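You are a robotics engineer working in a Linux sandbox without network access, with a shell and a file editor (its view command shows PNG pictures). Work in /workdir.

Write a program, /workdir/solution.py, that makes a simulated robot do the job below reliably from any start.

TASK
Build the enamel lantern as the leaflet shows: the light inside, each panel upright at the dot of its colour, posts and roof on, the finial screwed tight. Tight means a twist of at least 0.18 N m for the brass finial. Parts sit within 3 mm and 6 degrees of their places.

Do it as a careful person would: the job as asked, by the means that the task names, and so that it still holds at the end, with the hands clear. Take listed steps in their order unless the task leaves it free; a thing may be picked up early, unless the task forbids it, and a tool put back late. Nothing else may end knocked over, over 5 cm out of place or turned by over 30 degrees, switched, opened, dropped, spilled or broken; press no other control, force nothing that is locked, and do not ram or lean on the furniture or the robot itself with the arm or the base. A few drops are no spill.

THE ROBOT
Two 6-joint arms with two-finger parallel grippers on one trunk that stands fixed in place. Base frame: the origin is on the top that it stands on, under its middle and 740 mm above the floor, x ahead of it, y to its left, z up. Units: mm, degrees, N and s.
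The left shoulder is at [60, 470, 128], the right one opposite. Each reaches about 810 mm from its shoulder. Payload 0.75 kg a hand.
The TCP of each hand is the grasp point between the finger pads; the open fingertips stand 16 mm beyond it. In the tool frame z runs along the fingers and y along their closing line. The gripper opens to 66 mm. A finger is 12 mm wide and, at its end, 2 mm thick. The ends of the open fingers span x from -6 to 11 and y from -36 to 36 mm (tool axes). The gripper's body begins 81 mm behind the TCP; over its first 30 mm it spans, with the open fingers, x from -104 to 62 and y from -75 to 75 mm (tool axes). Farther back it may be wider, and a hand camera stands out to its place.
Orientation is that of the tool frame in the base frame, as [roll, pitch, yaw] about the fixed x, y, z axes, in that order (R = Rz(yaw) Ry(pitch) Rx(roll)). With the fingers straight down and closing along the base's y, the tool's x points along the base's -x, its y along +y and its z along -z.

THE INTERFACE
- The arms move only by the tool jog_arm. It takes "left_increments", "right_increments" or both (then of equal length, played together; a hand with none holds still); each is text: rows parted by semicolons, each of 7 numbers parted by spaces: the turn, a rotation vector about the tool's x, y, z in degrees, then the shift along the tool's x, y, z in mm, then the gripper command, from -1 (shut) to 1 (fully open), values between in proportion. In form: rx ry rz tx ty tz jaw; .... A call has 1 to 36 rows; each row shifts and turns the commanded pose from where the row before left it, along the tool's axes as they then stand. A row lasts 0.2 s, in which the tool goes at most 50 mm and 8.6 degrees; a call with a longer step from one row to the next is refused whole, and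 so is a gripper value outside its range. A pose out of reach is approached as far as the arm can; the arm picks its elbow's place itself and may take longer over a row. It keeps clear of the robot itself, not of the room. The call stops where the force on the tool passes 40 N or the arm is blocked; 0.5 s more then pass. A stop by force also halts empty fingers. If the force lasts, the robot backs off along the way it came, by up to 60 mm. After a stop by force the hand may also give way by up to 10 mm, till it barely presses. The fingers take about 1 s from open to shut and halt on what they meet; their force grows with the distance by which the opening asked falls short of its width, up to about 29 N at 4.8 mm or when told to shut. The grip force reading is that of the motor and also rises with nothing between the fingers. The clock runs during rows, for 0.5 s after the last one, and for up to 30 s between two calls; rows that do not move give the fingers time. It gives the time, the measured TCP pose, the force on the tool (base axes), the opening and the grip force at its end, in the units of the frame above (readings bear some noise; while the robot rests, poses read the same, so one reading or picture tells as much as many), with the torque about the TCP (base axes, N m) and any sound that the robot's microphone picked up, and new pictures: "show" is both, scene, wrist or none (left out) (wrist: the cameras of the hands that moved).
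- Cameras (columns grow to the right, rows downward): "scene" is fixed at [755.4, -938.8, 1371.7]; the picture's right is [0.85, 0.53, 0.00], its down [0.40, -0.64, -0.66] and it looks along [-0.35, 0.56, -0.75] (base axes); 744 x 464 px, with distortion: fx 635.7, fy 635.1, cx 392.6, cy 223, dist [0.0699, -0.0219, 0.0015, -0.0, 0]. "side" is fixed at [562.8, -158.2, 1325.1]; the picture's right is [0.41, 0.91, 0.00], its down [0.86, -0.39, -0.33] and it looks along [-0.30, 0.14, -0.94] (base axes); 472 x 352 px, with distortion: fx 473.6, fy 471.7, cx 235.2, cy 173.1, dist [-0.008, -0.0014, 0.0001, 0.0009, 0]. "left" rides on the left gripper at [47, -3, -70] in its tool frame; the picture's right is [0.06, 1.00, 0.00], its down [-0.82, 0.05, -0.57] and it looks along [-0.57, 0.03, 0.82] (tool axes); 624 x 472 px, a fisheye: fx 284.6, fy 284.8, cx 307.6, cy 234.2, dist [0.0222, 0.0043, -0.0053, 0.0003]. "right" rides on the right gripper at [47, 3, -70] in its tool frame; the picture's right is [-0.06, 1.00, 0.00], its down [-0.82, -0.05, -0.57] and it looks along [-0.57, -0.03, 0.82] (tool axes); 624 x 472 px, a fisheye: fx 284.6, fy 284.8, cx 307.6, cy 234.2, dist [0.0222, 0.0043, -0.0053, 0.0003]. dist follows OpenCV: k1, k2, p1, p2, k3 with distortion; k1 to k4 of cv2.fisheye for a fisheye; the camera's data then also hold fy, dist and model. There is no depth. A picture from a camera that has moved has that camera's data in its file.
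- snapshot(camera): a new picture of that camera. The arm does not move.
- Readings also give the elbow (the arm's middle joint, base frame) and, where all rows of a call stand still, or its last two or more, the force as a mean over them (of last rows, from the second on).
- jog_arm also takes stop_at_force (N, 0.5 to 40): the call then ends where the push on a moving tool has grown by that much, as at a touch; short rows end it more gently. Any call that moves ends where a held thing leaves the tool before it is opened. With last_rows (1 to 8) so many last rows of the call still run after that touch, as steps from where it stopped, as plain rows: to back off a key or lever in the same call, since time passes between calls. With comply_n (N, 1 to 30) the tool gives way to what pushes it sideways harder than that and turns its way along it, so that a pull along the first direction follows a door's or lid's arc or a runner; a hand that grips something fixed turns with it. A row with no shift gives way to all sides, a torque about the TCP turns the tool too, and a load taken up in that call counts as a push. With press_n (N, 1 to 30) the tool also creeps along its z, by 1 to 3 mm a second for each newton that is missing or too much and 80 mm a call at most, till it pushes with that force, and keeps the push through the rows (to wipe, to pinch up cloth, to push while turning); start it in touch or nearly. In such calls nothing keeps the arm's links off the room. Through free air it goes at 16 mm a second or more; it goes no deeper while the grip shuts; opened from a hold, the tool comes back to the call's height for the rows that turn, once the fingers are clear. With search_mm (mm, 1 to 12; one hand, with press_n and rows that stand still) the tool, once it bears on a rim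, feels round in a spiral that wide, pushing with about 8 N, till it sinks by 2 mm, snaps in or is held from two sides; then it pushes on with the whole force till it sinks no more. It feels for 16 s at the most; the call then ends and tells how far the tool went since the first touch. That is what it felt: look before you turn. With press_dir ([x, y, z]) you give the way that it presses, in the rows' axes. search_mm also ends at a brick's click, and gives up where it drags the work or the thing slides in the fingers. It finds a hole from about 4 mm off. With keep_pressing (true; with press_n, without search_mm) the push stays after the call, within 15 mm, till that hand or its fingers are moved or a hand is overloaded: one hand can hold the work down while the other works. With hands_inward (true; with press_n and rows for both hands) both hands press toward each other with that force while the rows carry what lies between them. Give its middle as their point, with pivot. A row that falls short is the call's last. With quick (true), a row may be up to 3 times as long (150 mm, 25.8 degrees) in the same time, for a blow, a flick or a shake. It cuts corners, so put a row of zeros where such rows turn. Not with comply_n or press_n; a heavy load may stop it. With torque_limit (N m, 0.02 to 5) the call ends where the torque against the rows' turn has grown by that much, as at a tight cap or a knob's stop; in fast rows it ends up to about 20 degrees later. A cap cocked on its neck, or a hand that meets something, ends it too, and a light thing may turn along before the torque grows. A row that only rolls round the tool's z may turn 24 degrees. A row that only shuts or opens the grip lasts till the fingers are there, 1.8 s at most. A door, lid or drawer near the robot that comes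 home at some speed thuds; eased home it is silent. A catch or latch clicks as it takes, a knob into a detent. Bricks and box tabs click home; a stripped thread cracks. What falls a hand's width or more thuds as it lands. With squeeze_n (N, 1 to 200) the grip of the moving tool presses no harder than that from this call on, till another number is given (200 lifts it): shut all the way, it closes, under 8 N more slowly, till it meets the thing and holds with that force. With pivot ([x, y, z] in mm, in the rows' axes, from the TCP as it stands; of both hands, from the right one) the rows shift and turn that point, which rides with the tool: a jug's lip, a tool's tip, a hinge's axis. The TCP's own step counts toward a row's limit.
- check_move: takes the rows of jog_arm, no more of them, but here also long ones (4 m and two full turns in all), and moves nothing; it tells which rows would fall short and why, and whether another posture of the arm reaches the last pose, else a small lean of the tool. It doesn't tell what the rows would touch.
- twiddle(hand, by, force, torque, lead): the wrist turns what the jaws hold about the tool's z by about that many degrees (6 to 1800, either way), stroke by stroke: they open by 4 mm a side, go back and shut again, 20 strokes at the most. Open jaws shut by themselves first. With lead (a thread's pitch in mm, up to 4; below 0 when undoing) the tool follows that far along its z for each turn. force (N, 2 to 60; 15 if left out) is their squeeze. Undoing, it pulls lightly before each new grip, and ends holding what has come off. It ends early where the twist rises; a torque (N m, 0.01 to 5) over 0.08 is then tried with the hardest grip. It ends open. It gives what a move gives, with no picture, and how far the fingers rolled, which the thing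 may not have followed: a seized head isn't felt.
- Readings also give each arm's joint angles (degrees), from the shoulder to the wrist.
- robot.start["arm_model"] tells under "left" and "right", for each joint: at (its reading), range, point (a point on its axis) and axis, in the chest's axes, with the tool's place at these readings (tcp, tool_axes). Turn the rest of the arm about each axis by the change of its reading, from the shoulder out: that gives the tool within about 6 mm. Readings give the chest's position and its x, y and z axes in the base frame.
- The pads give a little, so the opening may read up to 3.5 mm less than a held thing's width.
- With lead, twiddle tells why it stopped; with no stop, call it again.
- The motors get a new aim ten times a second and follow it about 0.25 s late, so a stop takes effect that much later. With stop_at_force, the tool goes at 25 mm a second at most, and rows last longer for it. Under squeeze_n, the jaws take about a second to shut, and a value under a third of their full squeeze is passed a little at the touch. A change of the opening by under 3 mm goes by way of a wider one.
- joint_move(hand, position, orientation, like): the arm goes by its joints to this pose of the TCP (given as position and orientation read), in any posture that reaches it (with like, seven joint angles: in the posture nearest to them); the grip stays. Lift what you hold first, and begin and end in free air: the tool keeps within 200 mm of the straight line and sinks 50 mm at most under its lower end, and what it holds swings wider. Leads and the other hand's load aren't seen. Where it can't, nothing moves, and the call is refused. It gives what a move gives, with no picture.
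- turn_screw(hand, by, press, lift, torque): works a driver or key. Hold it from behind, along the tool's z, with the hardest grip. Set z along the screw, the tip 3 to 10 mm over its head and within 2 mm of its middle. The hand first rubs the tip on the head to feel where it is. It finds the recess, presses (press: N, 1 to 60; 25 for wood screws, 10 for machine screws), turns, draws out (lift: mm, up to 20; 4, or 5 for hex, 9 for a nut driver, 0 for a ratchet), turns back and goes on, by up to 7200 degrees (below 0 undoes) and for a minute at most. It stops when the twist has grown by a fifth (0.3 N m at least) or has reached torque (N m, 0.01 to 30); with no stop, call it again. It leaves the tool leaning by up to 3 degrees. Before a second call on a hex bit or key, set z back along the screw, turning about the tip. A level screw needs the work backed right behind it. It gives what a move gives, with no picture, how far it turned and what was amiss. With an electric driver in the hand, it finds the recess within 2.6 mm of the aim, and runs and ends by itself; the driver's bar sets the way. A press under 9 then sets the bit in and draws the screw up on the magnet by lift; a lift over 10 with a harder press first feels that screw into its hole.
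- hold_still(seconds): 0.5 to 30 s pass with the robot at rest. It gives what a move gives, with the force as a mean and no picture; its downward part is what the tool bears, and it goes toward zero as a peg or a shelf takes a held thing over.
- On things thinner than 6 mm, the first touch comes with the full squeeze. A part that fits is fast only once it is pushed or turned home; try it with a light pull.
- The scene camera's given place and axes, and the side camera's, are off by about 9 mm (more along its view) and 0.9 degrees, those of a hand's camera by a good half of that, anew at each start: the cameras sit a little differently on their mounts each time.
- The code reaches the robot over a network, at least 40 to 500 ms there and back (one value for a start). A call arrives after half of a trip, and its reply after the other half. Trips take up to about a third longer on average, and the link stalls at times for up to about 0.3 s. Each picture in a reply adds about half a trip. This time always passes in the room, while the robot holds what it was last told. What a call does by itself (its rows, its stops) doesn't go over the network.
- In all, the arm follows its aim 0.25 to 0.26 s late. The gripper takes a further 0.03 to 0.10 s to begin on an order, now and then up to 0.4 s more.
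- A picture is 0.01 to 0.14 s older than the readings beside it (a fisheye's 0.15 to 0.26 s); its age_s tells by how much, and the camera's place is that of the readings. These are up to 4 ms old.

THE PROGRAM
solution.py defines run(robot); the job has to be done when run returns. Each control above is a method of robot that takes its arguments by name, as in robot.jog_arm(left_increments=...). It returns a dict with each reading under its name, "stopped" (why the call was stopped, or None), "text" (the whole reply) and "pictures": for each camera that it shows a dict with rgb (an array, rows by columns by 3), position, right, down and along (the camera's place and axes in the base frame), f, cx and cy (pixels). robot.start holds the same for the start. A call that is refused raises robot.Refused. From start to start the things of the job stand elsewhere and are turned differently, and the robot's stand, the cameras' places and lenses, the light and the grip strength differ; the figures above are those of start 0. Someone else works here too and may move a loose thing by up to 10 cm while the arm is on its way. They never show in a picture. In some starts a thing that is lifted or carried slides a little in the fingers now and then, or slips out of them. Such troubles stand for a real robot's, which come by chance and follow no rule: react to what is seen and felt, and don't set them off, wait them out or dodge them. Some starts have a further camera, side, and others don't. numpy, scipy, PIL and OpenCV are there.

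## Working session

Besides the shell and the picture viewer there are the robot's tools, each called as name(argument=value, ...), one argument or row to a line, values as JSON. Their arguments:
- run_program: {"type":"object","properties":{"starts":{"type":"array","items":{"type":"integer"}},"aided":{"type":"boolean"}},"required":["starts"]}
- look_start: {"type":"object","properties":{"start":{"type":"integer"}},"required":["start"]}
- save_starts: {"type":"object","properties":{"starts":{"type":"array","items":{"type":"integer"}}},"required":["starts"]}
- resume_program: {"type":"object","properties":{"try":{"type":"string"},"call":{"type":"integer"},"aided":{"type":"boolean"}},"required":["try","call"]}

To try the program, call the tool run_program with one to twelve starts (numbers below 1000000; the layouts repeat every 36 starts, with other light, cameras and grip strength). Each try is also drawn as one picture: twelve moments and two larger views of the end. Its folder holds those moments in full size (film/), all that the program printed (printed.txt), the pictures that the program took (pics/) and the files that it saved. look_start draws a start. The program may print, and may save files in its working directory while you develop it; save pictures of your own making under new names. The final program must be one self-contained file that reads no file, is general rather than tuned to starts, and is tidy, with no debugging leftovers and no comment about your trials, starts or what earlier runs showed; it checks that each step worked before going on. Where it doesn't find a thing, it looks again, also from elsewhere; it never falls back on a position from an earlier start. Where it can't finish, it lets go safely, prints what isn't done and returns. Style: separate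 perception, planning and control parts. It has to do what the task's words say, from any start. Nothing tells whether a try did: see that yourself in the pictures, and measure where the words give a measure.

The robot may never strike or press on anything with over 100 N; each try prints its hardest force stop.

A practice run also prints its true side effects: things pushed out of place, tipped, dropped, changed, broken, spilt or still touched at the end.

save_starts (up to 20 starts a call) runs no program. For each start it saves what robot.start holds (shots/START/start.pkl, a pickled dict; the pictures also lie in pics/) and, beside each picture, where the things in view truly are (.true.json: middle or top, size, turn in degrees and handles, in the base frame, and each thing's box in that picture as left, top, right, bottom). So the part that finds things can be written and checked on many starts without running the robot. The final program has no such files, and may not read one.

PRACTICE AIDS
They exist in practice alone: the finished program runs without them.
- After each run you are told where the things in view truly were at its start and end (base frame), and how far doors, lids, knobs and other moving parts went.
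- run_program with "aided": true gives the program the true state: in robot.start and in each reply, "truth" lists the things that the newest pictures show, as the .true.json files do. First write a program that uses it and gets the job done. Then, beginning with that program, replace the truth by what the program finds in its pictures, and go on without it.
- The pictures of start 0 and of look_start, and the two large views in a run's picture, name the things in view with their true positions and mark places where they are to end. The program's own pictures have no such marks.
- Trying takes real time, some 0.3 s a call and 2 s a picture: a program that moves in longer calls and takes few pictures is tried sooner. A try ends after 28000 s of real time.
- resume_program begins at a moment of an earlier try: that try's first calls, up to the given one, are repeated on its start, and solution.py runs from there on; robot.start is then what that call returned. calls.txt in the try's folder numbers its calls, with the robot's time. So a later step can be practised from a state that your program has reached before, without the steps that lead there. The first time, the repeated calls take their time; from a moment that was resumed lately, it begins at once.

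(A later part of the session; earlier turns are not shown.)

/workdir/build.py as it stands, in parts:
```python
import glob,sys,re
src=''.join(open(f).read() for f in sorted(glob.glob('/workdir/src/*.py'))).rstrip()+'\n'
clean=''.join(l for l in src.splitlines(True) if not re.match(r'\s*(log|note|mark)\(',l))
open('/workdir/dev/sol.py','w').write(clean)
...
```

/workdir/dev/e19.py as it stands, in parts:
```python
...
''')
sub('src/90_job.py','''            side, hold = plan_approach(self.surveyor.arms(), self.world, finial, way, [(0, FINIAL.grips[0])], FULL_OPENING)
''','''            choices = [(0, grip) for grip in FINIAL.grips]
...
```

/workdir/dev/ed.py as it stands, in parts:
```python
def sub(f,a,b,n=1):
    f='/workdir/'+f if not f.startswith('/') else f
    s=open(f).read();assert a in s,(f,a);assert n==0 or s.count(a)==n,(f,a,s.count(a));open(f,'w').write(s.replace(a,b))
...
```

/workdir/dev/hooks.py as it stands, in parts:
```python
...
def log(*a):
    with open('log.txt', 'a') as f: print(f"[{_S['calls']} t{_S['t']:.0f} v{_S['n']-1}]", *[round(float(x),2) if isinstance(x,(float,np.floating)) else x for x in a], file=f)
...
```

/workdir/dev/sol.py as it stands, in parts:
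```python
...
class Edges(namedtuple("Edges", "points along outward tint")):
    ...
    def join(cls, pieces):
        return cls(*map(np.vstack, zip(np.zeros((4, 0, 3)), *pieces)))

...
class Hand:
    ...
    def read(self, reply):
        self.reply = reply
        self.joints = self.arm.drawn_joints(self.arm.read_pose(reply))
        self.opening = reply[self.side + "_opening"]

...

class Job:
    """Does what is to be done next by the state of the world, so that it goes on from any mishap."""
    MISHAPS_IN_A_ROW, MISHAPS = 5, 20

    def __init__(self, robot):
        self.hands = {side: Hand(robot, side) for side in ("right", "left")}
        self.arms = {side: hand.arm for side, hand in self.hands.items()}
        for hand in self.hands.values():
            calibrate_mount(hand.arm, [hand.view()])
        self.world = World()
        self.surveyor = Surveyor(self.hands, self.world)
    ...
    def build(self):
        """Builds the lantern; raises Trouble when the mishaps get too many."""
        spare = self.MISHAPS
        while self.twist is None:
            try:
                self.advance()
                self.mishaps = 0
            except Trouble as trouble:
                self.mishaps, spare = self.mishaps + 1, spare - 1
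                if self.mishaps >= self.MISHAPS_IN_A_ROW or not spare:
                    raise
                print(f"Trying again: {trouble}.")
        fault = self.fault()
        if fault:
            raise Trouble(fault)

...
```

```bash
cd /workdir && cut -c1-170 runs/049_start149/log.txt | head -70; cat src/50_planning.py | sed -n 150,415p
```

```text
[72 t0 v1] MARK
[75 t317 v3] find lantern [-0.11 -0.08 -0.03  0.2  -0.16 -0.05]
[78 t330 v6]   stance 1.4
[78 t330 v6] inspect blue panel True [ 202.94 -278.87   66.05] [-0.07  0.    1.  ]
[80 t338 v7] pick blue panel 0.76 0.82 [ 0.19  3.02 -2.88 -4.12  1.91  0.06]
[81 t343 v7]   at grasp [-0.12 -0.06  0.12  0.09  0.44  0.02]
[83 t348 v8]   held 45.2 0.84 0.85 [  5.69  -0.06 113.6 ] [ 0.09  0.95 -0.52]
[83 t348 v8]  insert blue panel right [ 81.46  34.56  57.75  -2.8   86.8  -37.41] 0.92
[84 t356 v9]   held 45.2 0.74 0.78 [  7.87  -0.12 118.16] [-0.01  1.04 -4.59]
[84 t356 v9]   base 0.78 198.64 290 [-0.2   0.58  0.21 -1.58 -0.64 -1.6 ]
[84 t356 v9]    seen [-7.   -7.88 27.82]
[85 t363 v10]   held 45.2 0.72 0.79 [  7.25  -0.16 118.33] [-0.03 -0.33 -0.15]
[85 t363 v10]   base 0.83 182.63 258 [ 0.36  0.38 -0.06 -0.12 -0.06  0.47]
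[85 t363 v10]    seen [ 4.3   3.65 14.45]
[86 t370 v11]   held 45.2 0.71 0.79 [  7.16  -0.12 118.27] [ 0.   -0.07  0.06]
[86 t370 v11]   base 0.76 182.25 270 [ 0.19 -0.38  0.01  0.2   0.33 -0.53]
[86 t370 v11]    seen [-0.68 -0.11 13.91]
[87 t373 v11]    tried [0.16 0.32 5.59] [2.9, 13.5, 0.5]
[88 t375 v12]   held 45.2 0.72 0.78 [  6.98  -0.28 118.24] [-0.11 -0.11  0.04]
[88 t375 v12]   base 0.77 173.1 253 [-0.32  0.28 -0.08 -0.36 -0.38  0.39]
[88 t375 v12]    seen [ 0.44 -1.04  1.75]
[88 t375 v12]    home [ 0.44 -1.04  1.75] [2.0, 12.7, 0.9] 0.38
[90 t380 v13]   base 0.79 214.94 308 [ 0.15 -0.34  0.04 -0.03  0.47 -0.48]
[90 t380 v13]   RELEASED 0.69 0.73 [-0.03  0.58  0.6  -1.05 -0.83 -1.09]
[90 t380 v13] END real 77 cpu 7


def look_pose(arm, target, rotation, distance, aside):
    """The tool's pose that shows the target a little above the picture's middle and so many degrees aside."""
    ray = rotation @ arm.mount[:3, :3] @ turn(12 * X) @ turn(aside * Y) @ Z
    return frame(rotation, target - distance * ray - rotation @ arm.mount[:3, 3])


def look_options(router, target, distance, leans=(-15, 5, 25), rolls=(-20, 0, 20), asides=(0,)):
    """Readings at which the camera sees the target from that far."""
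    options = []
    for yaw, lean, roll, aside in itertools.product(range(-180, 180, 30), leans, rolls, asides):
        joints = router.arm.joints(look_pose(router.arm, target, tool_rotation(yaw, lean, roll), distance, aside), 4)
        if joints is not None and abs(joints[5]) < 125 and router.clearance(joints) > TRANSIT_MARGIN + 4:
            options.append(joints)
    return options


def spread_out(options, features, count):
    """So many options whose features lie far apart, the first option among them."""
    features = np.array(features)
    chosen = [0]
    while len(chosen) < min(count, len(options)):
        chosen.append(int(norm(features[:, None] - features[chosen], axis=2).min(1).argmax()))
    return [options[k] for k in chosen]


def viewpoints(router, start, target, distance, count, **angles):
    """Up to so many readings that show the target from different sides, one of them near the start."""
    options = sorted(look_options(router, target, distance, **angles), key=lambda joints: abs(joints - start).max())
    eyes = [(router.arm.pose(joints) @ router.arm.mount)[:3, 3] for joints in options]
    return spread_out(options, eyes, count) if options else []


def tour(start, postures):
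    """The postures in the order that takes the least turning."""
    return min(itertools.permutations(postures),
               key=lambda order: abs(np.diff([start, *order], axis=0)).max(1).sum())


@dataclass(eq=False)
class Thing:
    """One of the kit's parts and what is known of it."""
    part: Part
    pose: np.ndarray
    seat: np.ndarray = None  # its pose in the base's frame, once it is fitted
    home: np.ndarray = None  # where it was taken from the table
    lost: bool = False  # whether it has to be sought before its pose can be trusted

    def __str__(self):
        return self.part.name

    @property
    def solids(self):
        return [solid.moved(self.pose) for solid in self.part.solids]

    @property
    def middle(self):
        return carry(self.pose, self.part.middle)


class World:
    """What is known of the table."""
    UNSEEN = Solid.box((-100, -420, -400), (400, 420, 195))  # where things may stand before they are found

    def __init__(self):
        self.base_pose, self.dots = None, None
        self.anchor = None  # where the base stood on the table when it was last seen plainly
        self.things, self.clutter = [], []
        self.spots = None  # where a thing can be set down; known once the table has been surveyed

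    def set_base(self, pose, plainly=True):
        self.base_pose = pose
        if plainly:
            self.anchor = shifted(levelled(pose), -pose[2, 3] * Z)
        for thing in self.fitted():
            thing.pose = pose @ thing.seat

    def set_seat(self, thing, pose):
        thing.pose, thing.seat = pose, inv(self.base_pose) @ pose

    def fitted(self, kind=Part):
        return [thing for thing in self.things if thing.seat is not None and isinstance(thing.part, kind)]

    def riders(self):
        return [(thing.part, thing.seat) for thing in self.fitted()]

    @property
    def roof(self):
        """The roof once it is on, else None."""
        return next(iter(self.fitted(Roof)), None)

    def loose(self, part):
        return [thing for thing in self.things if thing.seat is None and thing.part is part]

    def is_open(self, part, seat):
        return not any(thing.part is part and norm(thing.seat[:2, 3] - seat[:2, 3]) < 20 for thing in self.fitted())

    def thing_solids(self, without=None):
        return [solid for thing in self.things if thing is not without and not thing.lost for solid in thing.solids]

    def solids(self, without=None):
        return [solid.moved(self.base_pose) for solid in BASE.solids] + self.thing_solids(without)

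    def obstacles(self, without=None):
        if self.spots is None:
            return [TABLE, *FIXTURES, self.UNSEEN]
        lost = [solid for thing in self.things if thing.lost for solid in thing.solids]
        return [TABLE, *FIXTURES, *self.clutter, *lost, *self.solids(without)]


def leaflet_steps(world, arms):
    """The parts and their seats in the leaflet's order.  Round the base the places farthest from the
    arm come first, so that the hand need not reach over what is built."""
    def far_first(side, seat):
        far = max(range(6), key=lambda k: norm((world.base_pose @ seat(k))[:3, 3] - arms[side].shoulder))
        return (far + np.array([0, 1, -1, 2, -2, 3])) % 6

    return [(LIGHT, frame(position=BASE.PLATE * Z)),
            *((PANELS[world.dots[k]], BASE.slot(k)) for k in far_first("right", BASE.slot)),
            *((POST, BASE.pin(k)) for k in far_first("left", BASE.pin)),
            (ROOF, frame(position=ROOF.SEAT * Z)), (FINIAL, frame(position=FINIAL.THREAD_START * Z))]


def way_in(part, goal):
    """A part's poses on its way to a goal: where it takes aim, where it turns straight down, where
    its aim is checked, and where it is let go."""
    offsets = ((part.aside, 0, part.entry + part.run_up), (0, 0, part.entry + 3 * HOVER),
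               (0, 0, part.entry + HOVER), (0, 0, max(part.release, 0)))
    return [goal @ frame(position=offset) for offset in offsets]


def way_down(pose, height=RUN_UP):
    return [shifted(pose, height * Z), pose]


def effort(router, poses, slack, room):
    """How awkward it is to lead the tool through these poses; infinite where that cannot be done with
    so many degrees of slack at the joints and so much room round the hand."""
    corners = []
    for pose in poses:
        corners.append(router.arm.joints(pose, spare=slack))
        if corners[-1] is None:
            return np.inf
    steps = [joints for a, b, p, q in zip(corners, corners[1:], poses, poses[1:])
             for joints in np.linspace(a, b, 2 + int(norm(p[:3, 3] - q[:3, 3]) / 20))]
    gap = router.clearance(*steps)
    spare = np.minimum(corners - JOINT_LOW, JOINT_HIGH - corners).min(0)
    if gap <= room:
        return np.inf
    return 8 / (gap + 1) + ramp(spare, 18, 0).sum() + abs(corners[-1][5]) / 400


def ranked_holds(router, part, way, grip, slack, room=None):
    """The turns of a grip that lead a part along a way, as (effort, hold) with the easiest first."""
    room = max(0.3 * slack, -0.5) if room is None else room
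    holds = [spun(angle) @ grip for angle in part.turns]
    rated = [(effort(router, [pose @ hold for pose in way], slack, room), hold) for hold in holds]
    return sorted((pair for pair in rated if np.isfinite(pair[0])), key=lambda pair: pair[0])


def carrier(arm, world, thing, held):
    """The router for an arm that carries the thing at this pose in the tool frame."""
    return Router(arm, world.obstacles(thing), thing.part.width, carry_balls(held, thing.part.balls))


def plan_delivery(arm, world, thing, held, start, way, spin):
    """The spin, this one if it will do, with which a carried thing gets to a way and along it."""
    placer, router = Router(arm, world.obstacles(thing), thing.part.width + 4), carrier(arm, world, thing, held)
    for slack in (2, -2):
        holds = [hold for _, hold in ranked_holds(placer, thing.part, way, spin @ inv(held), slack)]
        holds.sort(key=lambda hold: not np.allclose(hold @ held, spin))
        for hold in holds[:4]:
            if router.any_route(start, arm.joints(way[0] @ hold, slack)):
                return hold @ held
    return None


# hold: the tool's pose in the part's frame; spin: the part's turn about its axis on the way.
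Transfer = namedtuple("Transfer", "side thing hold spin way")


def plan_transfer(arms, world, things, way, choices, slack):
    """The easiest transfer of one of these like things along a way, by one of these grips, with the
    first arm that can do it; None if none can."""
    part = things[0].part
    for arm in arms:
        options, places = [], {}
        for thing, (rank, choice) in itertools.product(things, enumerate(choices)):
            picker, placer = (Router(arm, world.obstacles(thing), part.width + gap) for gap in (part.gape, 4))
            picks = ranked_holds(picker, part, way_down(thing.pose), choice, slack)[:2]
            if picks and rank not in places:
                places[rank] = ranked_holds(placer, part, way, choice, slack)[:3]
            options += [(a + b + 0.25 * rank, thing, pick, place) for a, pick in picks for b, place in places[rank]]
        for _, thing, pick, place in sorted(options, key=lambda option: option[0])[:12]:
            start, goal = arm.joints(way_down(thing.pose)[0] @ pick), arm.joints(way[0] @ place)
            if (carrier(arm, world, thing, inv(pick)).route(start, goal)
                    and Router(arm, world.obstacles(), part.opening).route(arm.rest, start)):
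                return Transfer(arm.side, thing, pick, place @ inv(pick), way)
    return None


def free_spots(world, thing, stances):
    """Ways down to the spots where there is room for the thing in one of these stances, the nearest first."""
    obstacles = world.obstacles(thing)[1:]
    poses = [shifted(stance, spot) for spot in sorted(world.spots, key=lambda spot: norm(spot - thing.middle))
             for stance in stances]
    return (way_down(pose, RUN_UP + TRAY_TOP) for pose in poses
            if gaps(carry_balls(pose, thing.part.balls), obstacles).min() > 25)


def plan_staging(arms, world, thing, stances, onward, slack):
    """The transfer that sets a thing down in one of these stances, at a spot where it can easily be
    taken by one of the onward grips, each given as (arm, grip); None if there is none."""
    part = thing.part
    routers = {arm: Router(arm, world.obstacles(thing), part.opening) for arm in arms}
    choices = [choice for choice in part.table_grips if any(
        ranked_holds(router, part, way_down(thing.pose), choice, slack) for router in routers.values())]
    for ease, few in ((16, len(part.turns) / 12), (8, 0)) if choices else ():
        downs = (down for down in free_spots(world, thing, stances) if any(
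            len(ranked_holds(routers[arm], part, down, choice, ease, 1)) > few for arm, choice in onward))
        for down in itertools.islice(downs, 25):
            transfer = plan_transfer(arms, world, [thing], down, choices, slack)
            if transfer:
                return transfer
    return None


def plan_fetch(arms, world, things, way):
    """The next transfer that gets one of these like things toward a way: along it if that can be done,
    else to a spot where the thing is stood up, else to one where it lies the right way for that."""
    thing, part = things[0], things[0].part
    arms = sorted(arms, key=lambda arm: norm(arm.shoulder - thing.middle))

    def transfers():
        for slack in (5, 2):
            yield plan_transfer(arms, world, things, way, part.grips, slack)
        for slack in (5, 2):
            fitting = [(arm, choice) for arm in arms for choice in part.grips
                       if ranked_holds(Router(arm, world.obstacles(thing), part.width + 4), part, way, choice, slack)]
            yield plan_staging(arms, world, thing, [np.eye(4)], fitting, slack)
        yield plan_staging(arms, world, thing, part.lying, list(itertools.product(arms, part.raising_grips)), 2)

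    for transfer in filter(None, transfers()):
        return transfer
    raise Trouble(f"the {thing} cannot be brought to its place from where it is")


def wrist_range(arm, pose):
    """The ends of the longest turn about its own axis that the hand can make at this place."""
    router, joints = Router(arm, FIXTURES, FULL_OPENING), arm.drawn_joints(pose)
    runs = itertools.groupby(range(-160, 161, 10),
                             lambda angle: router.clearance(np.r_[joints[:5], arm.sign * angle]) > 14)
    longest = max((list(run) for free, run in runs if free), key=len)
    return longest[0], longest[-1]


def plan_approach(arms, world, thing, way, choices, opening):
    """The side and the hold with which empty fingers most easily get along a way to a thing that stays
    where it is.  Each choice is (drawback, grip), and the first arm is preferred."""
    options = [(cost + drawback + 3 * rank, arm, hold) for rank, arm in enumerate(arms) for drawback, choice in choices
               for cost, hold in ranked_holds(Router(arm, world.obstacles(thing), opening), thing.part, way, choice, 2)]
    for _, arm, hold in sorted(options, key=lambda option: option[0])[:30]:
        if Router(arm, world.obstacles(), opening).route(arm.rest, arm.joints(way[0] @ hold)):
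            return arm.side, hold
    raise Trouble(f"the fingers do not get at the {thing}")
```

```bash
cd /workdir/dev && sed -n 70,120p hooks.py && cat > e204.py <<'EOF'
from ed import *
sub('src/90_job.py','''        """Builds the lantern; raises Trouble when the mishaps get too many."""''','''        """Builds the lantern; raises the last mishap when they get too many."""''')
sub('src/90_job.py','''            except Trouble as trouble:
                log('MISHAP', trouble)''','''            except MISHAP as trouble:
                log('MISHAP', trouble, '' if isinstance(trouble, Trouble) else 'CRASH ' + _tb.format_exc())''')
sub('src/90_job.py','''    except Trouble as trouble:
        print(f"The lantern is not''','''    except MISHAP as trouble:
        print(f"The lantern is not''')
sub('src/90_job.py','''    except Trouble as trouble:
        print(f"The hand could''','''    except MISHAP as trouble:
        print(f"The hand could''')
sub('src/90_job.py','''class Job:
''','''MISHAP = Trouble, ValueError, cv2.error  # a step that did not work out, or a fit that has broken down


class Job:
''')
sub('src/90_job.py','''    MISHAPS_IN_A_ROW, MISHAPS = 5, 20''','''    MISHAPS_IN_A_ROW, MISHAPS_IN_ALL = 5, 20''')
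sub('src/90_job.py','''spare = self.MISHAPS
''','''spare = self.MISHAPS_IN_ALL
''')
EOF
python3 e204.py; cd ..; python3 - <<'EOF'
import re
p='/workdir/build.py';s=open(p).read()
s=s.replace("src=''.join(open(f).read() for f in sorted(glob.glob('/workdir/src/*.py'))).rstrip()+'\\n'","src='\\n\\n\\n'.join(open(f).read().strip('\\n') for f in sorted(glob.glob('/workdir/src/*.py')))+'\\n'")
open(p,'w').write(s)
EOF
python3 build.py dev && cd dev && python3 undefined.py | tail -3; grep -n -B3 -A1 "^# ---" sol.py | head -80
```

```text
    w.things = [Thing(**{k: v for k, v in dict(t, part=_PARTS[(t.get('colour', '') + ' ' + t['part']).strip()]).items() if k != 'colour'}) for t in st['things']]
    for k, (i, held) in st['loads'].items(): job.hands[k].thing, job.hands[k].held = w.things[i], held
    _S['calls'] = st['calls']; job.surveyor.hand = job.hands[st.get('busy') or 'right']; w.spots = st.get('spots', np.load('/workdir/dev/spots.npy'))
    _pk.dump({k: (h.arm.offsets, h.arm.shift, h.arm.mount) for k, h in job.hands.items()} | {'base': w.base_pose}, open('cal.pkl', 'wb'))
    job.steps = [(_PARTS[n], s) for n, s in st['steps']] if 'steps' in st else leaflet_steps(w, job.arms)
    if 'job' in st: job.twist, job.checked, job.mishaps, job.fitter.spin = st['job']
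RESUME = None
def resumed(job): job.build(); log('twist', job.twist); job.clear_away()
_run = run
def run(robot):
    try:
        if RESUME:
            r, c = RESUME.split(':')
            robot = _Spy(robot); s0 = _pk.load(open('/workdir/shots/0/start.pkl', 'rb'))
            real = robot.start; robot.start = s0
            job = Job(robot); robot.start = real
            for h in job.hands.values(): h.read(real)
            restore(job, _pk.load(open(f'/workdir/runs/{r}/m/{c}.pkl', 'rb')))
            resumed(job)
        else: _run(_Spy(robot))
    except Trouble as e: log('TROUBLE', e)
    except Exception: log('EXC', _tb.format_exc()[-700:])
    log('END real', round(_tm.time() - _S['t0']), 'cpu', round(_tm.process_time()))
2634 lines
attrs not defined: {'rounding': 144, '_replace': 1243, 'Refused': 1816, 'suppress': 2322, 'jog_arm': 1815}
never used: []
long lines: []
25-    """The robot ended a move early."""
26-
27-
28:# ----------------------------------------------------------------------------------------------
29-# Geometry
30:# ----------------------------------------------------------------------------------------------
31-
--
156-        return carry(self.pose, points)
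157-
158-
159:# ----------------------------------------------------------------------------------------------
160-# Model of the robot
161:# ----------------------------------------------------------------------------------------------
162-
--
280-            Solid.box((-500, 640, 0), (900, 700, 900)), Solid.box((-500, -900, 0), (-300, 700, 900))]  # walls
281-
282-
283:# ----------------------------------------------------------------------------------------------
284-# Models of the kit
285:# ----------------------------------------------------------------------------------------------
286-
--
726-}
727-
728-
729:# ----------------------------------------------------------------------------------------------
730-# Perception
731:# ----------------------------------------------------------------------------------------------
732-
--
1312-    return pose @ spun(apart - wrapped(apart, period))
1313-
1314-
1315:# ----------------------------------------------------------------------------------------------
1316-# Planning
1317:# ----------------------------------------------------------------------------------------------
1318-
--
1729-    raise Trouble(f"the fingers do not get at the {thing}")
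1730-
1731-
1732:# ----------------------------------------------------------------------------------------------
1733-# Control: moving an arm
1734:# ----------------------------------------------------------------------------------------------
1735-
--
1909-        self.play([self.aim], heed=0)
1910-
1911-
1912:# ----------------------------------------------------------------------------------------------
1913-# Control: looking round
1914:# ----------------------------------------------------------------------------------------------
1915-
--
2148-        return [panel for panel, margin in zip(world.fitted(Panel), margins) if margin > 0.4]
2149-
2150-
2151:# ----------------------------------------------------------------------------------------------
2152-# Control: handling the parts
2153:# ----------------------------------------------------------------------------------------------
2154-
--
2450-        return reached
2451-
2452-
2453:# ----------------------------------------------------------------------------------------------
2454-# The job
2455:# ----------------------------------------------------------------------------------------------
2456-
```

run_program(
  starts=[180,181,182,183,184,185,186,187,188,189,190,191],
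)

```text
start 180: the program ran to its end; ended at 1345 s after 349 calls; force stops 0; side effects: none; picture: runs/050_start180/film.png
truly, at the start (base frame, mm): lantern base middle [252.0, 6.0, 94.0], turned -56.0 degrees; blue crane panel middle [200.0, -280.0, 67.0], turned 90.0 degrees; teal pine panel middle [125.0, -190.0, 67.0], turned 90.0 degrees; yellow blossom panel middle [50.0, -280.0, 67.0], turned 90.0 degrees; blue crane panel middle [50.0, -190.0, 67.0], turned 90.0 degrees; teal pine panel middle [200.0, -190.0, 67.0], turned 90.0 degrees; yellow blossom panel middle [125.0, -280.0, 67.0], turned 90.0 degrees; red lantern post middle [95.0, 195.0, 63.0], turned 90.0 degrees; red lantern post middle [95.0, 255.0, 63.0], turned 90.0 degrees; red lantern post middle [95.0, 315.0, 63.0], turned 90.0 degrees; red lantern post middle [40.0, 195.0, 63.0], turned 90.0 degrees; red lantern post middle [40.0, 255.0, 63.0], turned 90.0 degrees; red lantern post middle [40.0, 315.0, 63.0], turned 90.0 degrees; cream ring light middle [326.0, -335.0, 23.0], turned 49.0 degrees; green lantern roof middle [238.0, 249.0, 34.0], turned -3.0 degrees; brass finial middle [344.0, -213.0, 20.0], turned -120.0 degrees
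truly, at the end (base frame, mm): lantern base middle [252.0, 6.0, 94.0], turned -56.0 degrees; blue crane panel middle [201.0, 30.0, 75.0], turned -116.0 degrees; teal pine panel middle [204.0, -26.0, 75.0], turned 124.0 degrees; yellow blossom panel middle [255.0, -51.0, 75.0], turned 4.0 degrees; blue crane panel middle [303.0, -20.0, 75.0], turned 64.0 degrees; teal pine panel middle [300.0, 37.0, 75.0], turned 123.0 degrees; yellow blossom panel middle [248.0, 63.0, 75.0], turned 4.0 degrees; red lantern post middle [318.0, 10.0, 83.0], turned 4.0 degrees; red lantern post middle [223.0, -53.0, 83.0], turned 49.0 degrees; red lantern post middle [186.0, 2.0, 83.0], turned -145.0 degrees; red lantern post middle [289.0, -49.0, 83.0], turned 157.0 degrees; red lantern post middle [281.0, 65.0, 83.0], turned -101.0 degrees; red lantern post middle [215.0, 61.0, 83.0], turned 169.0 degrees; cream ring light middle [252.0, 5.0, 37.0], turned -78.0 degrees; green lantern roof middle [253.0, 6.0, 151.0], turned -176.0 degrees; brass finial middle [252.0, 6.0, 194.0], turned 56.0 degrees
The lantern is built; its finial took a twist of 0.27 N m.

start 181: the program ran to its end; ended at 1278 s after 342 calls; force stops 0; side effects: none; picture: runs/050_start181/film.png
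truly, at the start (base frame, mm): lantern base middle [225.0, 24.0, 94.0], turned -98.0 degrees; blue crane panel middle [200.0, -280.0, 67.0], turned 90.0 degrees; teal pine panel middle [125.0, -190.0, 67.0], turned 90.0 degrees; yellow blossom panel middle [50.0, -280.0, 67.0], turned 90.0 degrees; blue crane panel middle [50.0, -190.0, 67.0], turned 90.0 degrees; teal pine panel middle [200.0, -190.0, 67.0], turned 90.0 degrees; yellow blossom panel middle [125.0, -280.0, 67.0], turned 90.0 degrees; red lantern post middle [95.0, 195.0, 63.0], turned 90.0 degrees; red lantern post middle [95.0, 255.0, 63.0], turned 90.0 degrees; red lantern post middle [95.0, 315.0, 63.0], turned 90.0 degrees; red lantern post middle [40.0, 195.0, 63.0], turned 90.0 degrees; red lantern post middle [40.0, 255.0, 63.0], turned 90.0 degrees; red lantern post middle [40.0, 315.0, 63.0], turned 90.0 degrees; cream ring light middle [312.0, -346.0, 23.0], turned -167.0 degrees; green lantern roof middle [240.0, 300.0, 34.0], turned 18.0 degrees; brass finial middle [344.0, -209.0, 13.0], turned -92.0 degrees
truly, at the end (base frame, mm): lantern base middle [225.0, 23.0, 94.0], turned -98.0 degrees; blue crane panel middle [204.0, 76.0, 75.0], turned -158.0 degrees; teal pine panel middle [168.0, 31.0, 75.0], turned -99.0 degrees; yellow blossom panel middle [190.0, -22.0, 75.0], turned -39.0 degrees; blue crane panel middle [246.0, -30.0, 75.0], turned 21.0 degrees; teal pine panel middle [281.0, 15.0, 75.0], turned 82.0 degrees; yellow blossom panel middle [260.0, 68.0, 75.0], turned 142.0 degrees; red lantern post middle [216.0, -42.0, 83.0], turned 83.0 degrees; red lantern post middle [164.0, -1.0, 82.0], turned 6.0 degrees; red lantern post middle [173.0, 65.0, 83.0], turned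 174.0 degrees; red lantern post middle [277.0, -17.0, 83.0], turned 145.0 degrees; red lantern post middle [287.0, 48.0, 82.0], turned -142.0 degrees; red lantern post middle [235.0, 89.0, 83.0], turned -53.0 degrees; cream ring light middle [224.0, 23.0, 37.0], turned 56.0 degrees; green lantern roof middle [225.0, 22.0, 151.0], turned 22.0 degrees; brass finial middle [225.0, 23.0, 194.0], turned 120.0 degrees
The lantern is built; its finial took a twist of 0.34 N m.

start 182: the program ran to its end; ended at 1435 s after 360 calls; force stops 0; side effects: none; picture: runs/050_start182/film.png
truly, at the start (base frame, mm): lantern base middle [244.0, 22.0, 94.0], turned 83.0 degrees; blue crane panel middle [200.0, -280.0, 67.0], turned 90.0 degrees; teal pine panel middle [125.0, -190.0, 67.0], turned 90.0 degrees; yellow blossom panel middle [50.0, -280.0, 67.0], turned 90.0 degrees; blue crane panel middle [50.0, -190.0, 67.0], turned 90.0 degrees; teal pine panel middle [200.0, -190.0, 67.0], turned 90.0 degrees; yellow blossom panel middle [125.0, -280.0, 67.0], turned 90.0 degrees; red lantern post middle [95.0, 195.0, 63.0], turned 90.0 degrees; red lantern post middle [95.0, 255.0, 63.0], turned 90.0 degrees; red lantern post middle [95.0, 315.0, 63.0], turned 90.0 degrees; red lantern post middle [40.0, 195.0, 63.0], turned 90.0 degrees; red lantern post middle [40.0, 255.0, 63.0], turned 90.0 degrees; red lantern post middle [40.0, 315.0, 63.0], turned 90.0 degrees; cream ring light middle [274.0, -264.0, 29.0], turned -89.0 degrees; green lantern roof middle [220.0, 255.0, 34.0], turned 90.0 degrees; brass finial middle [281.0, -159.0, 30.0], turned 138.0 degrees
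truly, at the end (base frame, mm): lantern base middle [244.0, 22.0, 94.0], turned 83.0 degrees; blue crane panel middle [221.0, 74.0, 75.0], turned -157.0 degrees; teal pine panel middle [187.0, 28.0, 75.0], turned -97.0 degrees; yellow blossom panel middle [210.0, -24.0, 75.0], turned -37.0 degrees; blue crane panel middle [266.0, -31.0, 75.0], turned -156.0 degrees; teal pine panel middle [301.0, 14.0, 75.0], turned 83.0 degrees; yellow blossom panel middle [278.0, 67.0, 75.0], turned 143.0 degrees; red lantern post middle [297.0, -18.0, 82.0], turned -36.0 degrees; red lantern post middle [183.0, -4.0, 83.0], turned -155.0 degrees; red lantern post middle [236.0, -44.0, 83.0], turned -110.0 degrees; red lantern post middle [305.0, 48.0, 83.0], turned -112.0 degrees; red lantern post middle [252.0, 87.0, 83.0], turned -52.0 degrees; cream ring light middle [243.0, 22.0, 37.0], turned -118.0 degrees; green lantern roof middle [244.0, 21.0, 151.0], turned -97.0 degrees; brass finial middle [244.0, 22.0, 194.0], turned -91.0 degrees; post peg board middle [160.0, 255.0, 13.0], turned 90.0 degrees
The lantern is built; its finial took a twist of 0.28 N m.

start 183: the program ran to its end; ended at 1299 s after 348 calls; force stops 0; side effects: none; picture: runs/050_start183/film.png
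truly, at the start (base frame, mm): lantern base middle [216.0, 5.0, 94.0], turned -80.0 degrees; blue crane panel middle [200.0, -280.0, 67.0], turned 90.0 degrees; teal pine panel middle [125.0, -190.0, 67.0], turned 90.0 degrees; yellow blossom panel middle [50.0, -280.0, 67.0], turned 90.0 degrees; blue crane panel middle [50.0, -190.0, 67.0], turned 90.0 degrees; teal pine panel middle [200.0, -190.0, 67.0], turned 90.0 degrees; yellow blossom panel middle [125.0, -280.0, 67.0], turned 90.0 degrees; red lantern post middle [95.0, 195.0, 63.0], turned 90.0 degrees; red lantern post middle [95.0, 255.0, 63.0], turned 90.0 degrees; red lantern post middle [95.0, 315.0, 63.0], turned 90.0 degrees; red lantern post middle [40.0, 195.0, 63.0], turned 90.0 degrees; red lantern post middle [40.0, 255.0, 63.0], turned 90.0 degrees; red lantern post middle [40.0, 315.0, 63.0], turned 90.0 degrees; cream ring light middle [324.0, -261.0, 25.0], turned -4.0 degrees; green lantern roof middle [254.0, 250.0, 34.0], turned -174.0 degrees; brass finial middle [310.0, -105.0, 12.0], turned 124.0 degrees
truly, at the end (base frame, mm): lantern base middle [216.0, 5.0, 94.0], turned -81.0 degrees; blue crane panel middle [181.0, 49.0, 75.0], turned 39.0 degrees; teal pine panel middle [160.0, -3.0, 75.0], turned -81.0 degrees; yellow blossom panel middle [197.0, -49.0, 75.0], turned -20.0 degrees; blue crane panel middle [253.0, -39.0, 75.0], turned 39.0 degrees; teal pine panel middle [273.0, 14.0, 75.0], turned 100.0 degrees; yellow blossom panel middle [237.0, 58.0, 75.0], turned 159.0 degrees; red lantern post middle [278.0, -19.0, 82.0], turned -20.0 degrees; red lantern post middle [166.0, -37.0, 82.0], turned -120.0 degrees; red lantern post middle [155.0, 28.0, 82.0], turned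 -161.0 degrees; red lantern post middle [227.0, -60.0, 83.0], turned -109.0 degrees; red lantern post middle [268.0, 47.0, 83.0], turned -96.0 degrees; red lantern post middle [206.0, 70.0, 82.0], turned -126.0 degrees; cream ring light middle [217.0, 5.0, 37.0], turned -103.0 degrees; green lantern roof middle [216.0, 4.0, 151.0], turned -81.0 degrees; brass finial middle [216.0, 5.0, 194.0], turned -18.0 degrees
The lantern is built; its finial took a twist of 0.39 N m.

start 184: the program ran to its end; ended at 1329 s after 360 calls; force stops 0; side effects: none; picture: runs/050_start184/film.png
truly, at the start (base frame, mm): lantern base middle [278.0, -9.0, 94.0], turned 65.0 degrees; blue crane panel middle [200.0, -280.0, 67.0], turned 90.0 degrees; teal pine panel middle [125.0, -190.0, 67.0], turned 90.0 degrees; yellow blossom panel middle [50.0, -280.0, 67.0], turned 90.0 degrees; blue crane panel middle [50.0, -190.0, 67.0], turned 90.0 degrees; teal pine panel middle [200.0, -190.0, 67.0], turned 90.0 degrees; yellow blossom panel middle [125.0, -280.0, 67.0], turned 90.0 degrees; red lantern post middle [95.0, 195.0, 63.0], turned 90.0 degrees; red lantern post middle [95.0, 255.0, 63.0], turned 90.0 degrees; red lantern post middle [95.0, 315.0, 63.0], turned 90.0 degrees; red lantern post middle [40.0, 195.0, 63.0], turned 90.0 degrees; red lantern post middle [40.0, 255.0, 63.0], turned 90.0 degrees; red lantern post middle [40.0, 315.0, 63.0], turned 90.0 degrees; cream ring light middle [296.0, -363.0, 19.0], turned -105.0 degrees; green lantern roof middle [261.0, 280.0, 34.0], turned -5.0 degrees; brass finial middle [296.0, -162.0, 30.0], turned -134.0 degrees
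truly, at the end (base frame, mm): lantern base middle [280.0, -11.0, 94.0], turned 63.0 degrees; blue crane panel middle [277.0, 46.0, 75.0], turned -177.0 degrees; teal pine panel middle [228.0, 14.0, 75.0], turned -116.0 degrees; yellow blossom panel middle [232.0, -43.0, 75.0], turned -56.0 degrees; blue crane panel middle [283.0, -68.0, 75.0], turned 3.0 degrees; teal pine panel middle [330.0, -37.0, 75.0], turned 63.0 degrees; yellow blossom panel middle [327.0, 21.0, 75.0], turned -57.0 degrees; red lantern post middle [346.0, -7.0, 82.0], turned 3.0 degrees; red lantern post middle [250.0, -70.0, 83.0], turned 18.0 degrees; red lantern post middle [214.0, -15.0, 83.0], turned -162.0 degrees; red lantern post middle [316.0, -66.0, 83.0], turned 152.0 degrees; red lantern post middle [309.0, 48.0, 83.0], turned -102.0 degrees; red lantern post middle [243.0, 44.0, 83.0], turned -11.0 degrees; cream ring light middle [280.0, -11.0, 37.0], turned 45.0 degrees; green lantern roof middle [281.0, -11.0, 151.0], turned 124.0 degrees; brass finial middle [280.0, -11.0, 194.0], turned -44.0 degrees
The lantern is not finished: a teal panel leans under the roof.  Not done: mending that.

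start 185: the program ran to its end; ended at 1311 s after 337 calls; force stops 0; side effects: none; picture: runs/050_start185/film.png
truly, at the start (base frame, mm): lantern base middle [174.0, -13.0, 94.0], turned 87.0 degrees; blue crane panel middle [203.0, -279.0, 67.0], turned 90.0 degrees; teal pine panel middle [128.0, -189.0, 67.0], turned 90.0 degrees; yellow blossom panel middle [53.0, -280.0, 67.0], turned 90.0 degrees; blue crane panel middle [53.0, -190.0, 67.0], turned 90.0 degrees; teal pine panel middle [203.0, -189.0, 67.0], turned 90.0 degrees; yellow blossom panel middle [128.0, -279.0, 67.0], turned 90.0 degrees; red lantern post middle [95.0, 195.0, 63.0], turned 90.0 degrees; red lantern post middle [95.0, 255.0, 63.0], turned 90.0 degrees; red lantern post middle [95.0, 315.0, 63.0], turned 90.0 degrees; red lantern post middle [40.0, 195.0, 63.0], turned 90.0 degrees; red lantern post middle [40.0, 255.0, 63.0], turned 90.0 degrees; red lantern post middle [40.0, 315.0, 63.0], turned 90.0 degrees; cream ring light middle [304.0, -334.0, 25.0], turned -173.0 degrees; green lantern roof middle [204.0, 224.0, 34.0], turned 87.0 degrees; brass finial middle [339.0, -132.0, 13.0], turned 116.0 degrees
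truly, at the end (base frame, mm): lantern base middle [174.0, -13.0, 94.0], turned 86.0 degrees; blue crane panel middle [148.0, 37.0, 75.0], turned -154.0 degrees; teal pine panel middle [117.0, -10.0, 75.0], turned 86.0 degrees; yellow blossom panel middle [143.0, -61.0, 75.0], turned -34.0 degrees; blue crane panel middle [199.0, -65.0, 75.0], turned -154.0 degrees; teal pine panel middle [231.0, -17.0, 75.0], turned 86.0 degrees; yellow blossom panel middle [206.0, 34.0, 75.0], turned 146.0 degrees; red lantern post middle [170.0, -79.0, 82.0], turned 73.0 degrees; red lantern post middle [115.0, -42.0, 83.0], turned -3.0 degrees; red lantern post middle [119.0, 23.0, 82.0], turned 177.0 degrees; red lantern post middle [229.0, -50.0, 83.0], turned 148.0 degrees; red lantern post middle [233.0, 16.0, 83.0], turned -112.0 degrees; red lantern post middle [178.0, 53.0, 82.0], turned -49.0 degrees; cream ring light middle [173.0, -13.0, 37.0], turned 72.0 degrees; green lantern roof middle [173.0, -13.0, 151.0], turned -154.0 degrees; brass finial middle [174.0, -13.0, 194.0], turned -47.0 degrees
The lantern is built; its finial took a twist of 0.28 N m.

start 186: the program ran to its end; ended at 1419 s after 367 calls; force stops 0; side effects: none; picture: runs/050_start186/film.png
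truly, at the start (base frame, mm): lantern base middle [222.0, 13.0, 94.0], turned -10.0 degrees; blue crane panel middle [200.0, -280.0, 67.0], turned 90.0 degrees; teal pine panel middle [125.0, -190.0, 67.0], turned 90.0 degrees; yellow blossom panel middle [50.0, -280.0, 67.0], turned 90.0 degrees; blue crane panel middle [50.0, -190.0, 67.0], turned 90.0 degrees; teal pine panel middle [200.0, -190.0, 67.0], turned 90.0 degrees; yellow blossom panel middle [125.0, -280.0, 67.0], turned 90.0 degrees; red lantern post middle [95.0, 195.0, 63.0], turned 90.0 degrees; red lantern post middle [95.0, 255.0, 63.0], turned 90.0 degrees; red lantern post middle [95.0, 315.0, 63.0], turned 90.0 degrees; red lantern post middle [40.0, 195.0, 63.0], turned 90.0 degrees; red lantern post middle [40.0, 255.0, 63.0], turned 90.0 degrees; red lantern post middle [40.0, 315.0, 63.0], turned 90.0 degrees; cream ring light middle [246.0, -259.0, 29.0], turned 144.0 degrees; green lantern roof middle [220.0, 255.0, 34.0], turned 90.0 degrees; brass finial middle [327.0, -126.0, 20.0], turned 134.0 degrees
truly, at the end (base frame, mm): lantern base middle [222.0, 12.0, 94.0], turned -16.0 degrees; blue crane panel middle [278.0, 25.0, 75.0], turned 105.0 degrees; teal pine panel middle [207.0, -43.0, 75.0], turned 164.0 degrees; yellow blossom panel middle [263.0, -29.0, 75.0], turned 44.0 degrees; blue crane panel middle [166.0, -2.0, 75.0], turned 104.0 degrees; teal pine panel middle [237.0, 67.0, 75.0], turned 165.0 degrees; yellow blossom panel middle [183.0, 53.0, 75.0], turned -136.0 degrees; red lantern post middle [238.0, -52.0, 82.0], turned -46.0 degrees; red lantern post middle [175.0, -34.0, 83.0], turned 28.0 degrees; red lantern post middle [159.0, 30.0, 82.0], turned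 179.0 degrees; red lantern post middle [286.0, -7.0, 83.0], turned 164.0 degrees; red lantern post middle [270.0, 57.0, 82.0], turned -121.0 degrees; red lantern post middle [206.0, 76.0, 82.0], turned -121.0 degrees; cream ring light middle [223.0, 12.0, 37.0], turned 59.0 degrees; green lantern roof middle [223.0, 12.0, 151.0], turned -136.0 degrees; brass finial middle [222.0, 12.0, 194.0], turned -4.0 degrees
Trying again: the right arm stopped in row 9 (right hand): the held thing left the tool; the commanded pose is now the measured one.
The lantern is built; its finial took a twist of 0.31 N m.

start 187: the program ran to its end; ended at 1381 s after 369 calls; force stops 0; side effects: none; picture: runs/050_start187/film.png
truly, at the start (base frame, mm): lantern base middle [177.0, 24.0, 94.0], turned 100.0 degrees; blue crane panel middle [200.0, -280.0, 67.0], turned 90.0 degrees; teal pine panel middle [125.0, -190.0, 67.0], turned 90.0 degrees; yellow blossom panel middle [50.0, -280.0, 67.0], turned 90.0 degrees; blue crane panel middle [50.0, -190.0, 67.0], turned 90.0 degrees; teal pine panel middle [200.0, -190.0, 67.0], turned 90.0 degrees; yellow blossom panel middle [125.0, -280.0, 67.0], turned 90.0 degrees; red lantern post middle [95.0, 195.0, 63.0], turned 90.0 degrees; red lantern post middle [95.0, 255.0, 63.0], turned 90.0 degrees; red lantern post middle [95.0, 315.0, 63.0], turned 90.0 degrees; red lantern post middle [40.0, 195.0, 63.0], turned 90.0 degrees; red lantern post middle [40.0, 255.0, 63.0], turned 90.0 degrees; red lantern post middle [40.0, 315.0, 63.0], turned 90.0 degrees; cream ring light middle [321.0, -280.0, 25.0], turned 58.0 degrees; green lantern roof middle [243.0, 284.0, 34.0], turned 149.0 degrees;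 brass finial middle [273.0, -116.0, 13.0], turned -4.0 degrees
truly, at the end (base frame, mm): lantern base middle [177.0, 24.0, 94.0], turned 99.0 degrees; blue crane panel middle [140.0, 68.0, 75.0], turned -141.0 degrees; teal pine panel middle [120.0, 15.0, 75.0], turned 100.0 degrees; yellow blossom panel middle [157.0, -30.0, 75.0], turned -21.0 degrees; blue crane panel middle [214.0, -20.0, 75.0], turned -141.0 degrees; teal pine panel middle [233.0, 34.0, 75.0], turned 99.0 degrees; yellow blossom panel middle [198.0, 77.0, 75.0], turned 159.0 degrees; red lantern post middle [239.0, 1.0, 83.0], turned -21.0 degrees; red lantern post middle [126.0, -18.0, 83.0], turned -169.0 degrees; red lantern post middle [115.0, 48.0, 83.0], turned -170.0 degrees; red lantern post middle [187.0, -42.0, 83.0], turned -95.0 degrees; red lantern post middle [228.0, 66.0, 82.0], turned -126.0 degrees; red lantern post middle [166.0, 89.0, 83.0], turned -36.0 degrees; cream ring light middle [177.0, 24.0, 37.0], turned -86.0 degrees; green lantern roof middle [178.0, 24.0, 151.0], turned 159.0 degrees; brass finial middle [177.0, 24.0, 194.0], turned 4.0 degrees
The lantern is built; its finial took a twist of 0.32 N m.

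start 188: the program ran to its end; ended at 1202 s after 306 calls; force stops 0; side effects: none; picture: runs/050_start188/film.png
truly, at the start (base frame, mm): lantern base middle [172.0, 2.0, 94.0], turned 99.0 degrees; blue crane panel middle [208.0, -274.0, 67.0], turned 87.0 degrees; teal pine panel middle [138.0, -180.0, 67.0], turned 87.0 degrees; yellow blossom panel middle [58.0, -266.0, 67.0], turned 87.0 degrees; blue crane panel middle [63.0, -176.0, 67.0], turned 87.0 degrees; teal pine panel middle [213.0, -184.0, 67.0], turned 87.0 degrees; yellow blossom panel middle [133.0, -270.0, 67.0], turned 87.0 degrees; red lantern post middle [95.0, 195.0, 63.0], turned 90.0 degrees; red lantern post middle [95.0, 255.0, 63.0], turned 90.0 degrees; red lantern post middle [95.0, 315.0, 63.0], turned 90.0 degrees; red lantern post middle [40.0, 195.0, 63.0], turned 90.0 degrees; red lantern post middle [40.0, 255.0, 63.0], turned 90.0 degrees; red lantern post middle [40.0, 315.0, 63.0], turned 90.0 degrees; cream ring light middle [240.0, -357.0, 19.0], turned -2.0 degrees; green lantern roof middle [220.0, 255.0, 34.0], turned 90.0 degrees; brass finial middle [255.0, -157.0, 30.0], turned 82.0 degrees
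truly, at the end (base frame, mm): lantern base middle [172.0, 3.0, 94.0], turned 99.0 degrees; blue crane panel middle [135.0, 47.0, 75.0], turned -141.0 degrees; teal pine panel middle [116.0, -6.0, 75.0], turned 99.0 degrees; yellow blossom panel middle [151.0, -51.0, 75.0], turned -21.0 degrees; blue crane panel middle [207.0, -42.0, 75.0], turned 39.0 degrees; teal pine panel middle [229.0, 12.0, 75.0], turned 99.0 degrees; yellow blossom panel middle [193.0, 56.0, 75.0], turned 158.0 degrees; red lantern post middle [233.0, -21.0, 83.0], turned -22.0 degrees; red lantern post middle [120.0, -39.0, 83.0], turned -156.0 degrees; red lantern post middle [111.0, 26.0, 83.0], turned -171.0 degrees; red lantern post middle [182.0, -63.0, 83.0], turned -111.0 degrees; red lantern post middle [223.0, 44.0, 82.0], turned -126.0 degrees; red lantern post middle [162.0, 68.0, 83.0], turned -127.0 degrees; cream ring light middle [171.0, 3.0, 37.0], turned -19.0 degrees; green lantern roof middle [172.0, 3.0, 151.0], turned -141.0 degrees; brass finial middle [172.0, 3.0, 194.0], turned 88.0 degrees
The lantern is built; its finial took a twist of 0.29 N m.

start 189: the program ran to its end; ended at 1320 s after 330 calls; force stops 0; side effects: none; picture: runs/050_start189/film.png
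truly, at the start (base frame, mm): lantern base middle [265.0, 29.0, 94.0], turned 90.0 degrees; blue crane panel middle [200.0, -280.0, 67.0], turned 90.0 degrees; teal pine panel middle [125.0, -190.0, 67.0], turned 90.0 degrees; yellow blossom panel middle [50.0, -280.0, 67.0], turned 90.0 degrees; blue crane panel middle [50.0, -190.0, 67.0], turned 90.0 degrees; teal pine panel middle [200.0, -190.0, 67.0], turned 90.0 degrees; yellow blossom panel middle [125.0, -280.0, 67.0], turned 90.0 degrees; red lantern post middle [95.0, 195.0, 63.0], turned 90.0 degrees; red lantern post middle [95.0, 255.0, 63.0], turned 90.0 degrees; red lantern post middle [95.0, 315.0, 63.0], turned 90.0 degrees; red lantern post middle [40.0, 195.0, 63.0], turned 90.0 degrees; red lantern post middle [40.0, 255.0, 63.0], turned 90.0 degrees; red lantern post middle [40.0, 315.0, 63.0], turned 90.0 degrees; cream ring light middle [252.0, -299.0, 29.0], turned 37.0 degrees; green lantern roof middle [220.0, 255.0, 34.0], turned 90.0 degrees; brass finial middle [262.0, -114.0, 20.0], turned -180.0 degrees
truly, at the end (base frame, mm): lantern base middle [265.0, 30.0, 94.0], turned 89.0 degrees; blue crane panel middle [238.0, 80.0, 75.0], turned -151.0 degrees; teal pine panel middle [208.0, 30.0, 75.0], turned -91.0 degrees; yellow blossom panel middle [236.0, -19.0, 75.0], turned -30.0 degrees; blue crane panel middle [293.0, -21.0, 75.0], turned 29.0 degrees; teal pine panel middle [323.0, 29.0, 75.0], turned 89.0 degrees; yellow blossom panel middle [295.0, 78.0, 75.0], turned 149.0 degrees; red lantern post middle [322.0, -4.0, 83.0], turned 104.0 degrees; red lantern post middle [208.0, -3.0, 83.0], turned -150.0 degrees; red lantern post middle [208.0, 63.0, 83.0], turned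 -180.0 degrees; red lantern post middle [265.0, -36.0, 83.0], turned -105.0 degrees; red lantern post middle [323.0, 62.0, 83.0], turned -136.0 degrees; red lantern post middle [266.0, 96.0, 83.0], turned -46.0 degrees; cream ring light middle [265.0, 30.0, 37.0], turned -119.0 degrees; green lantern roof middle [265.0, 30.0, 151.0], turned -91.0 degrees; brass finial middle [265.0, 30.0, 194.0], turned 65.0 degrees
The lantern is built; its finial took a twist of 0.27 N m.

start 190: the program ran to its end; ended at 1521 s after 384 calls; force stops 0; side effects: none; picture: runs/050_start190/film.png
truly, at the start (base frame, mm): lantern base middle [176.0, 14.0, 94.0], turned 76.0 degrees; blue crane panel middle [200.0, -280.0, 67.0], turned 90.0 degrees; teal pine panel middle [125.0, -190.0, 67.0], turned 90.0 degrees; yellow blossom panel middle [50.0, -280.0, 67.0], turned 90.0 degrees; blue crane panel middle [50.0, -190.0, 67.0], turned 90.0 degrees; teal pine panel middle [200.0, -190.0, 67.0], turned 90.0 degrees; yellow blossom panel middle [125.0, -280.0, 67.0], turned 90.0 degrees; red lantern post middle [95.0, 195.0, 63.0], turned 90.0 degrees; red lantern post middle [95.0, 255.0, 63.0], turned 90.0 degrees; red lantern post middle [95.0, 315.0, 63.0], turned 90.0 degrees; red lantern post middle [40.0, 195.0, 63.0], turned 90.0 degrees; red lantern post middle [40.0, 255.0, 63.0], turned 90.0 degrees; red lantern post middle [40.0, 315.0, 63.0], turned 90.0 degrees; cream ring light middle [300.0, -343.0, 24.0], turned -146.0 degrees; green lantern roof middle [240.0, 278.0, 34.0], turned 131.0 degrees; brass finial middle [346.0, -147.0, 20.0], turned 85.0 degrees
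truly, at the end (base frame, mm): lantern base middle [176.0, 14.0, 94.0], turned 76.0 degrees; blue crane panel middle [159.0, 69.0, 75.0], turned -164.0 degrees; teal pine panel middle [121.0, 27.0, 75.0], turned 76.0 degrees; yellow blossom panel middle [137.0, -28.0, 75.0], turned -44.0 degrees; blue crane panel middle [192.0, -42.0, 75.0], turned -164.0 degrees; teal pine panel middle [231.0, 0.0, 75.0], turned 76.0 degrees; yellow blossom panel middle [215.0, 55.0, 75.0], turned -43.0 degrees; red lantern post middle [160.0, -51.0, 83.0], turned 74.0 degrees; red lantern post middle [112.0, -4.0, 83.0], turned -14.0 degrees; red lantern post middle [128.0, 60.0, 83.0], turned 147.0 degrees; red lantern post middle [223.0, -32.0, 82.0], turned 137.0 degrees; red lantern post middle [240.0, 32.0, 83.0], turned -119.0 degrees; red lantern post middle [192.0, 78.0, 83.0], turned -57.0 degrees; cream ring light middle [175.0, 13.0, 37.0], turned 92.0 degrees; green lantern roof middle [175.0, 14.0, 151.0], turned 75.0 degrees; brass finial middle [176.0, 14.0, 194.0], turned 68.0 degrees
The lantern is built; its finial took a twist of 0.33 N m.

start 191: the program ran to its end; ended at 1363 s after 343 calls; force stops 0; side effects: none; picture: runs/050_start191/film.png
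truly, at the start (base frame, mm): lantern base middle [223.0, -21.0, 94.0], turned 89.0 degrees; blue crane panel middle [200.0, -280.0, 67.0], turned 90.0 degrees; teal pine panel middle [125.0, -190.0, 67.0], turned 90.0 degrees; yellow blossom panel middle [50.0, -280.0, 67.0], turned 90.0 degrees; blue crane panel middle [50.0, -190.0, 67.0], turned 90.0 degrees; teal pine panel middle [200.0, -190.0, 67.0], turned 90.0 degrees; yellow blossom panel middle [125.0, -280.0, 67.0], turned 90.0 degrees; red lantern post middle [95.0, 195.0, 63.0], turned 90.0 degrees; red lantern post middle [95.0, 255.0, 63.0], turned 90.0 degrees; red lantern post middle [95.0, 315.0, 63.0], turned 90.0 degrees; red lantern post middle [40.0, 195.0, 63.0], turned 90.0 degrees; red lantern post middle [40.0, 255.0, 63.0], turned 90.0 degrees; red lantern post middle [40.0, 315.0, 63.0], turned 90.0 degrees; cream ring light middle [329.0, -293.0, 23.0], turned -121.0 degrees; green lantern roof middle [238.0, 259.0, 34.0], turned 162.0 degrees; brass finial middle [342.0, -199.0, 20.0], turned -15.0 degrees
truly, at the end (base frame, mm): lantern base middle [223.0, -21.0, 94.0], turned 88.0 degrees; blue crane panel middle [196.0, 29.0, 75.0], turned -151.0 degrees; teal pine panel middle [165.0, -19.0, 75.0], turned -91.0 degrees; yellow blossom panel middle [193.0, -70.0, 75.0], turned -32.0 degrees; blue crane panel middle [251.0, -71.0, 75.0], turned 28.0 degrees; teal pine panel middle [279.0, -23.0, 75.0], turned 88.0 degrees; yellow blossom panel middle [252.0, 27.0, 75.0], turned 148.0 degrees; red lantern post middle [279.0, -56.0, 83.0], turned -31.0 degrees; red lantern post middle [165.0, -53.0, 83.0], turned -152.0 degrees; red lantern post middle [166.0, 13.0, 82.0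], turned 179.0 degrees; red lantern post middle [221.0, -87.0, 83.0], turned -122.0 degrees; red lantern post middle [281.0, 10.0, 83.0], turned -106.0 degrees; red lantern post middle [225.0, 45.0, 83.0], turned -47.0 degrees; cream ring light middle [222.0, -20.0, 37.0], turned -117.0 degrees; green lantern roof middle [222.0, -21.0, 151.0], turned -92.0 degrees; brass finial middle [223.0, -21.0, 194.0], turned -30.0 degrees
Trying again: the right arm stopped in row 9 (right hand): the held thing left the tool; the commanded pose is now the measured one.
The lantern is built; its finial took a twist of 0.32 N m.
```

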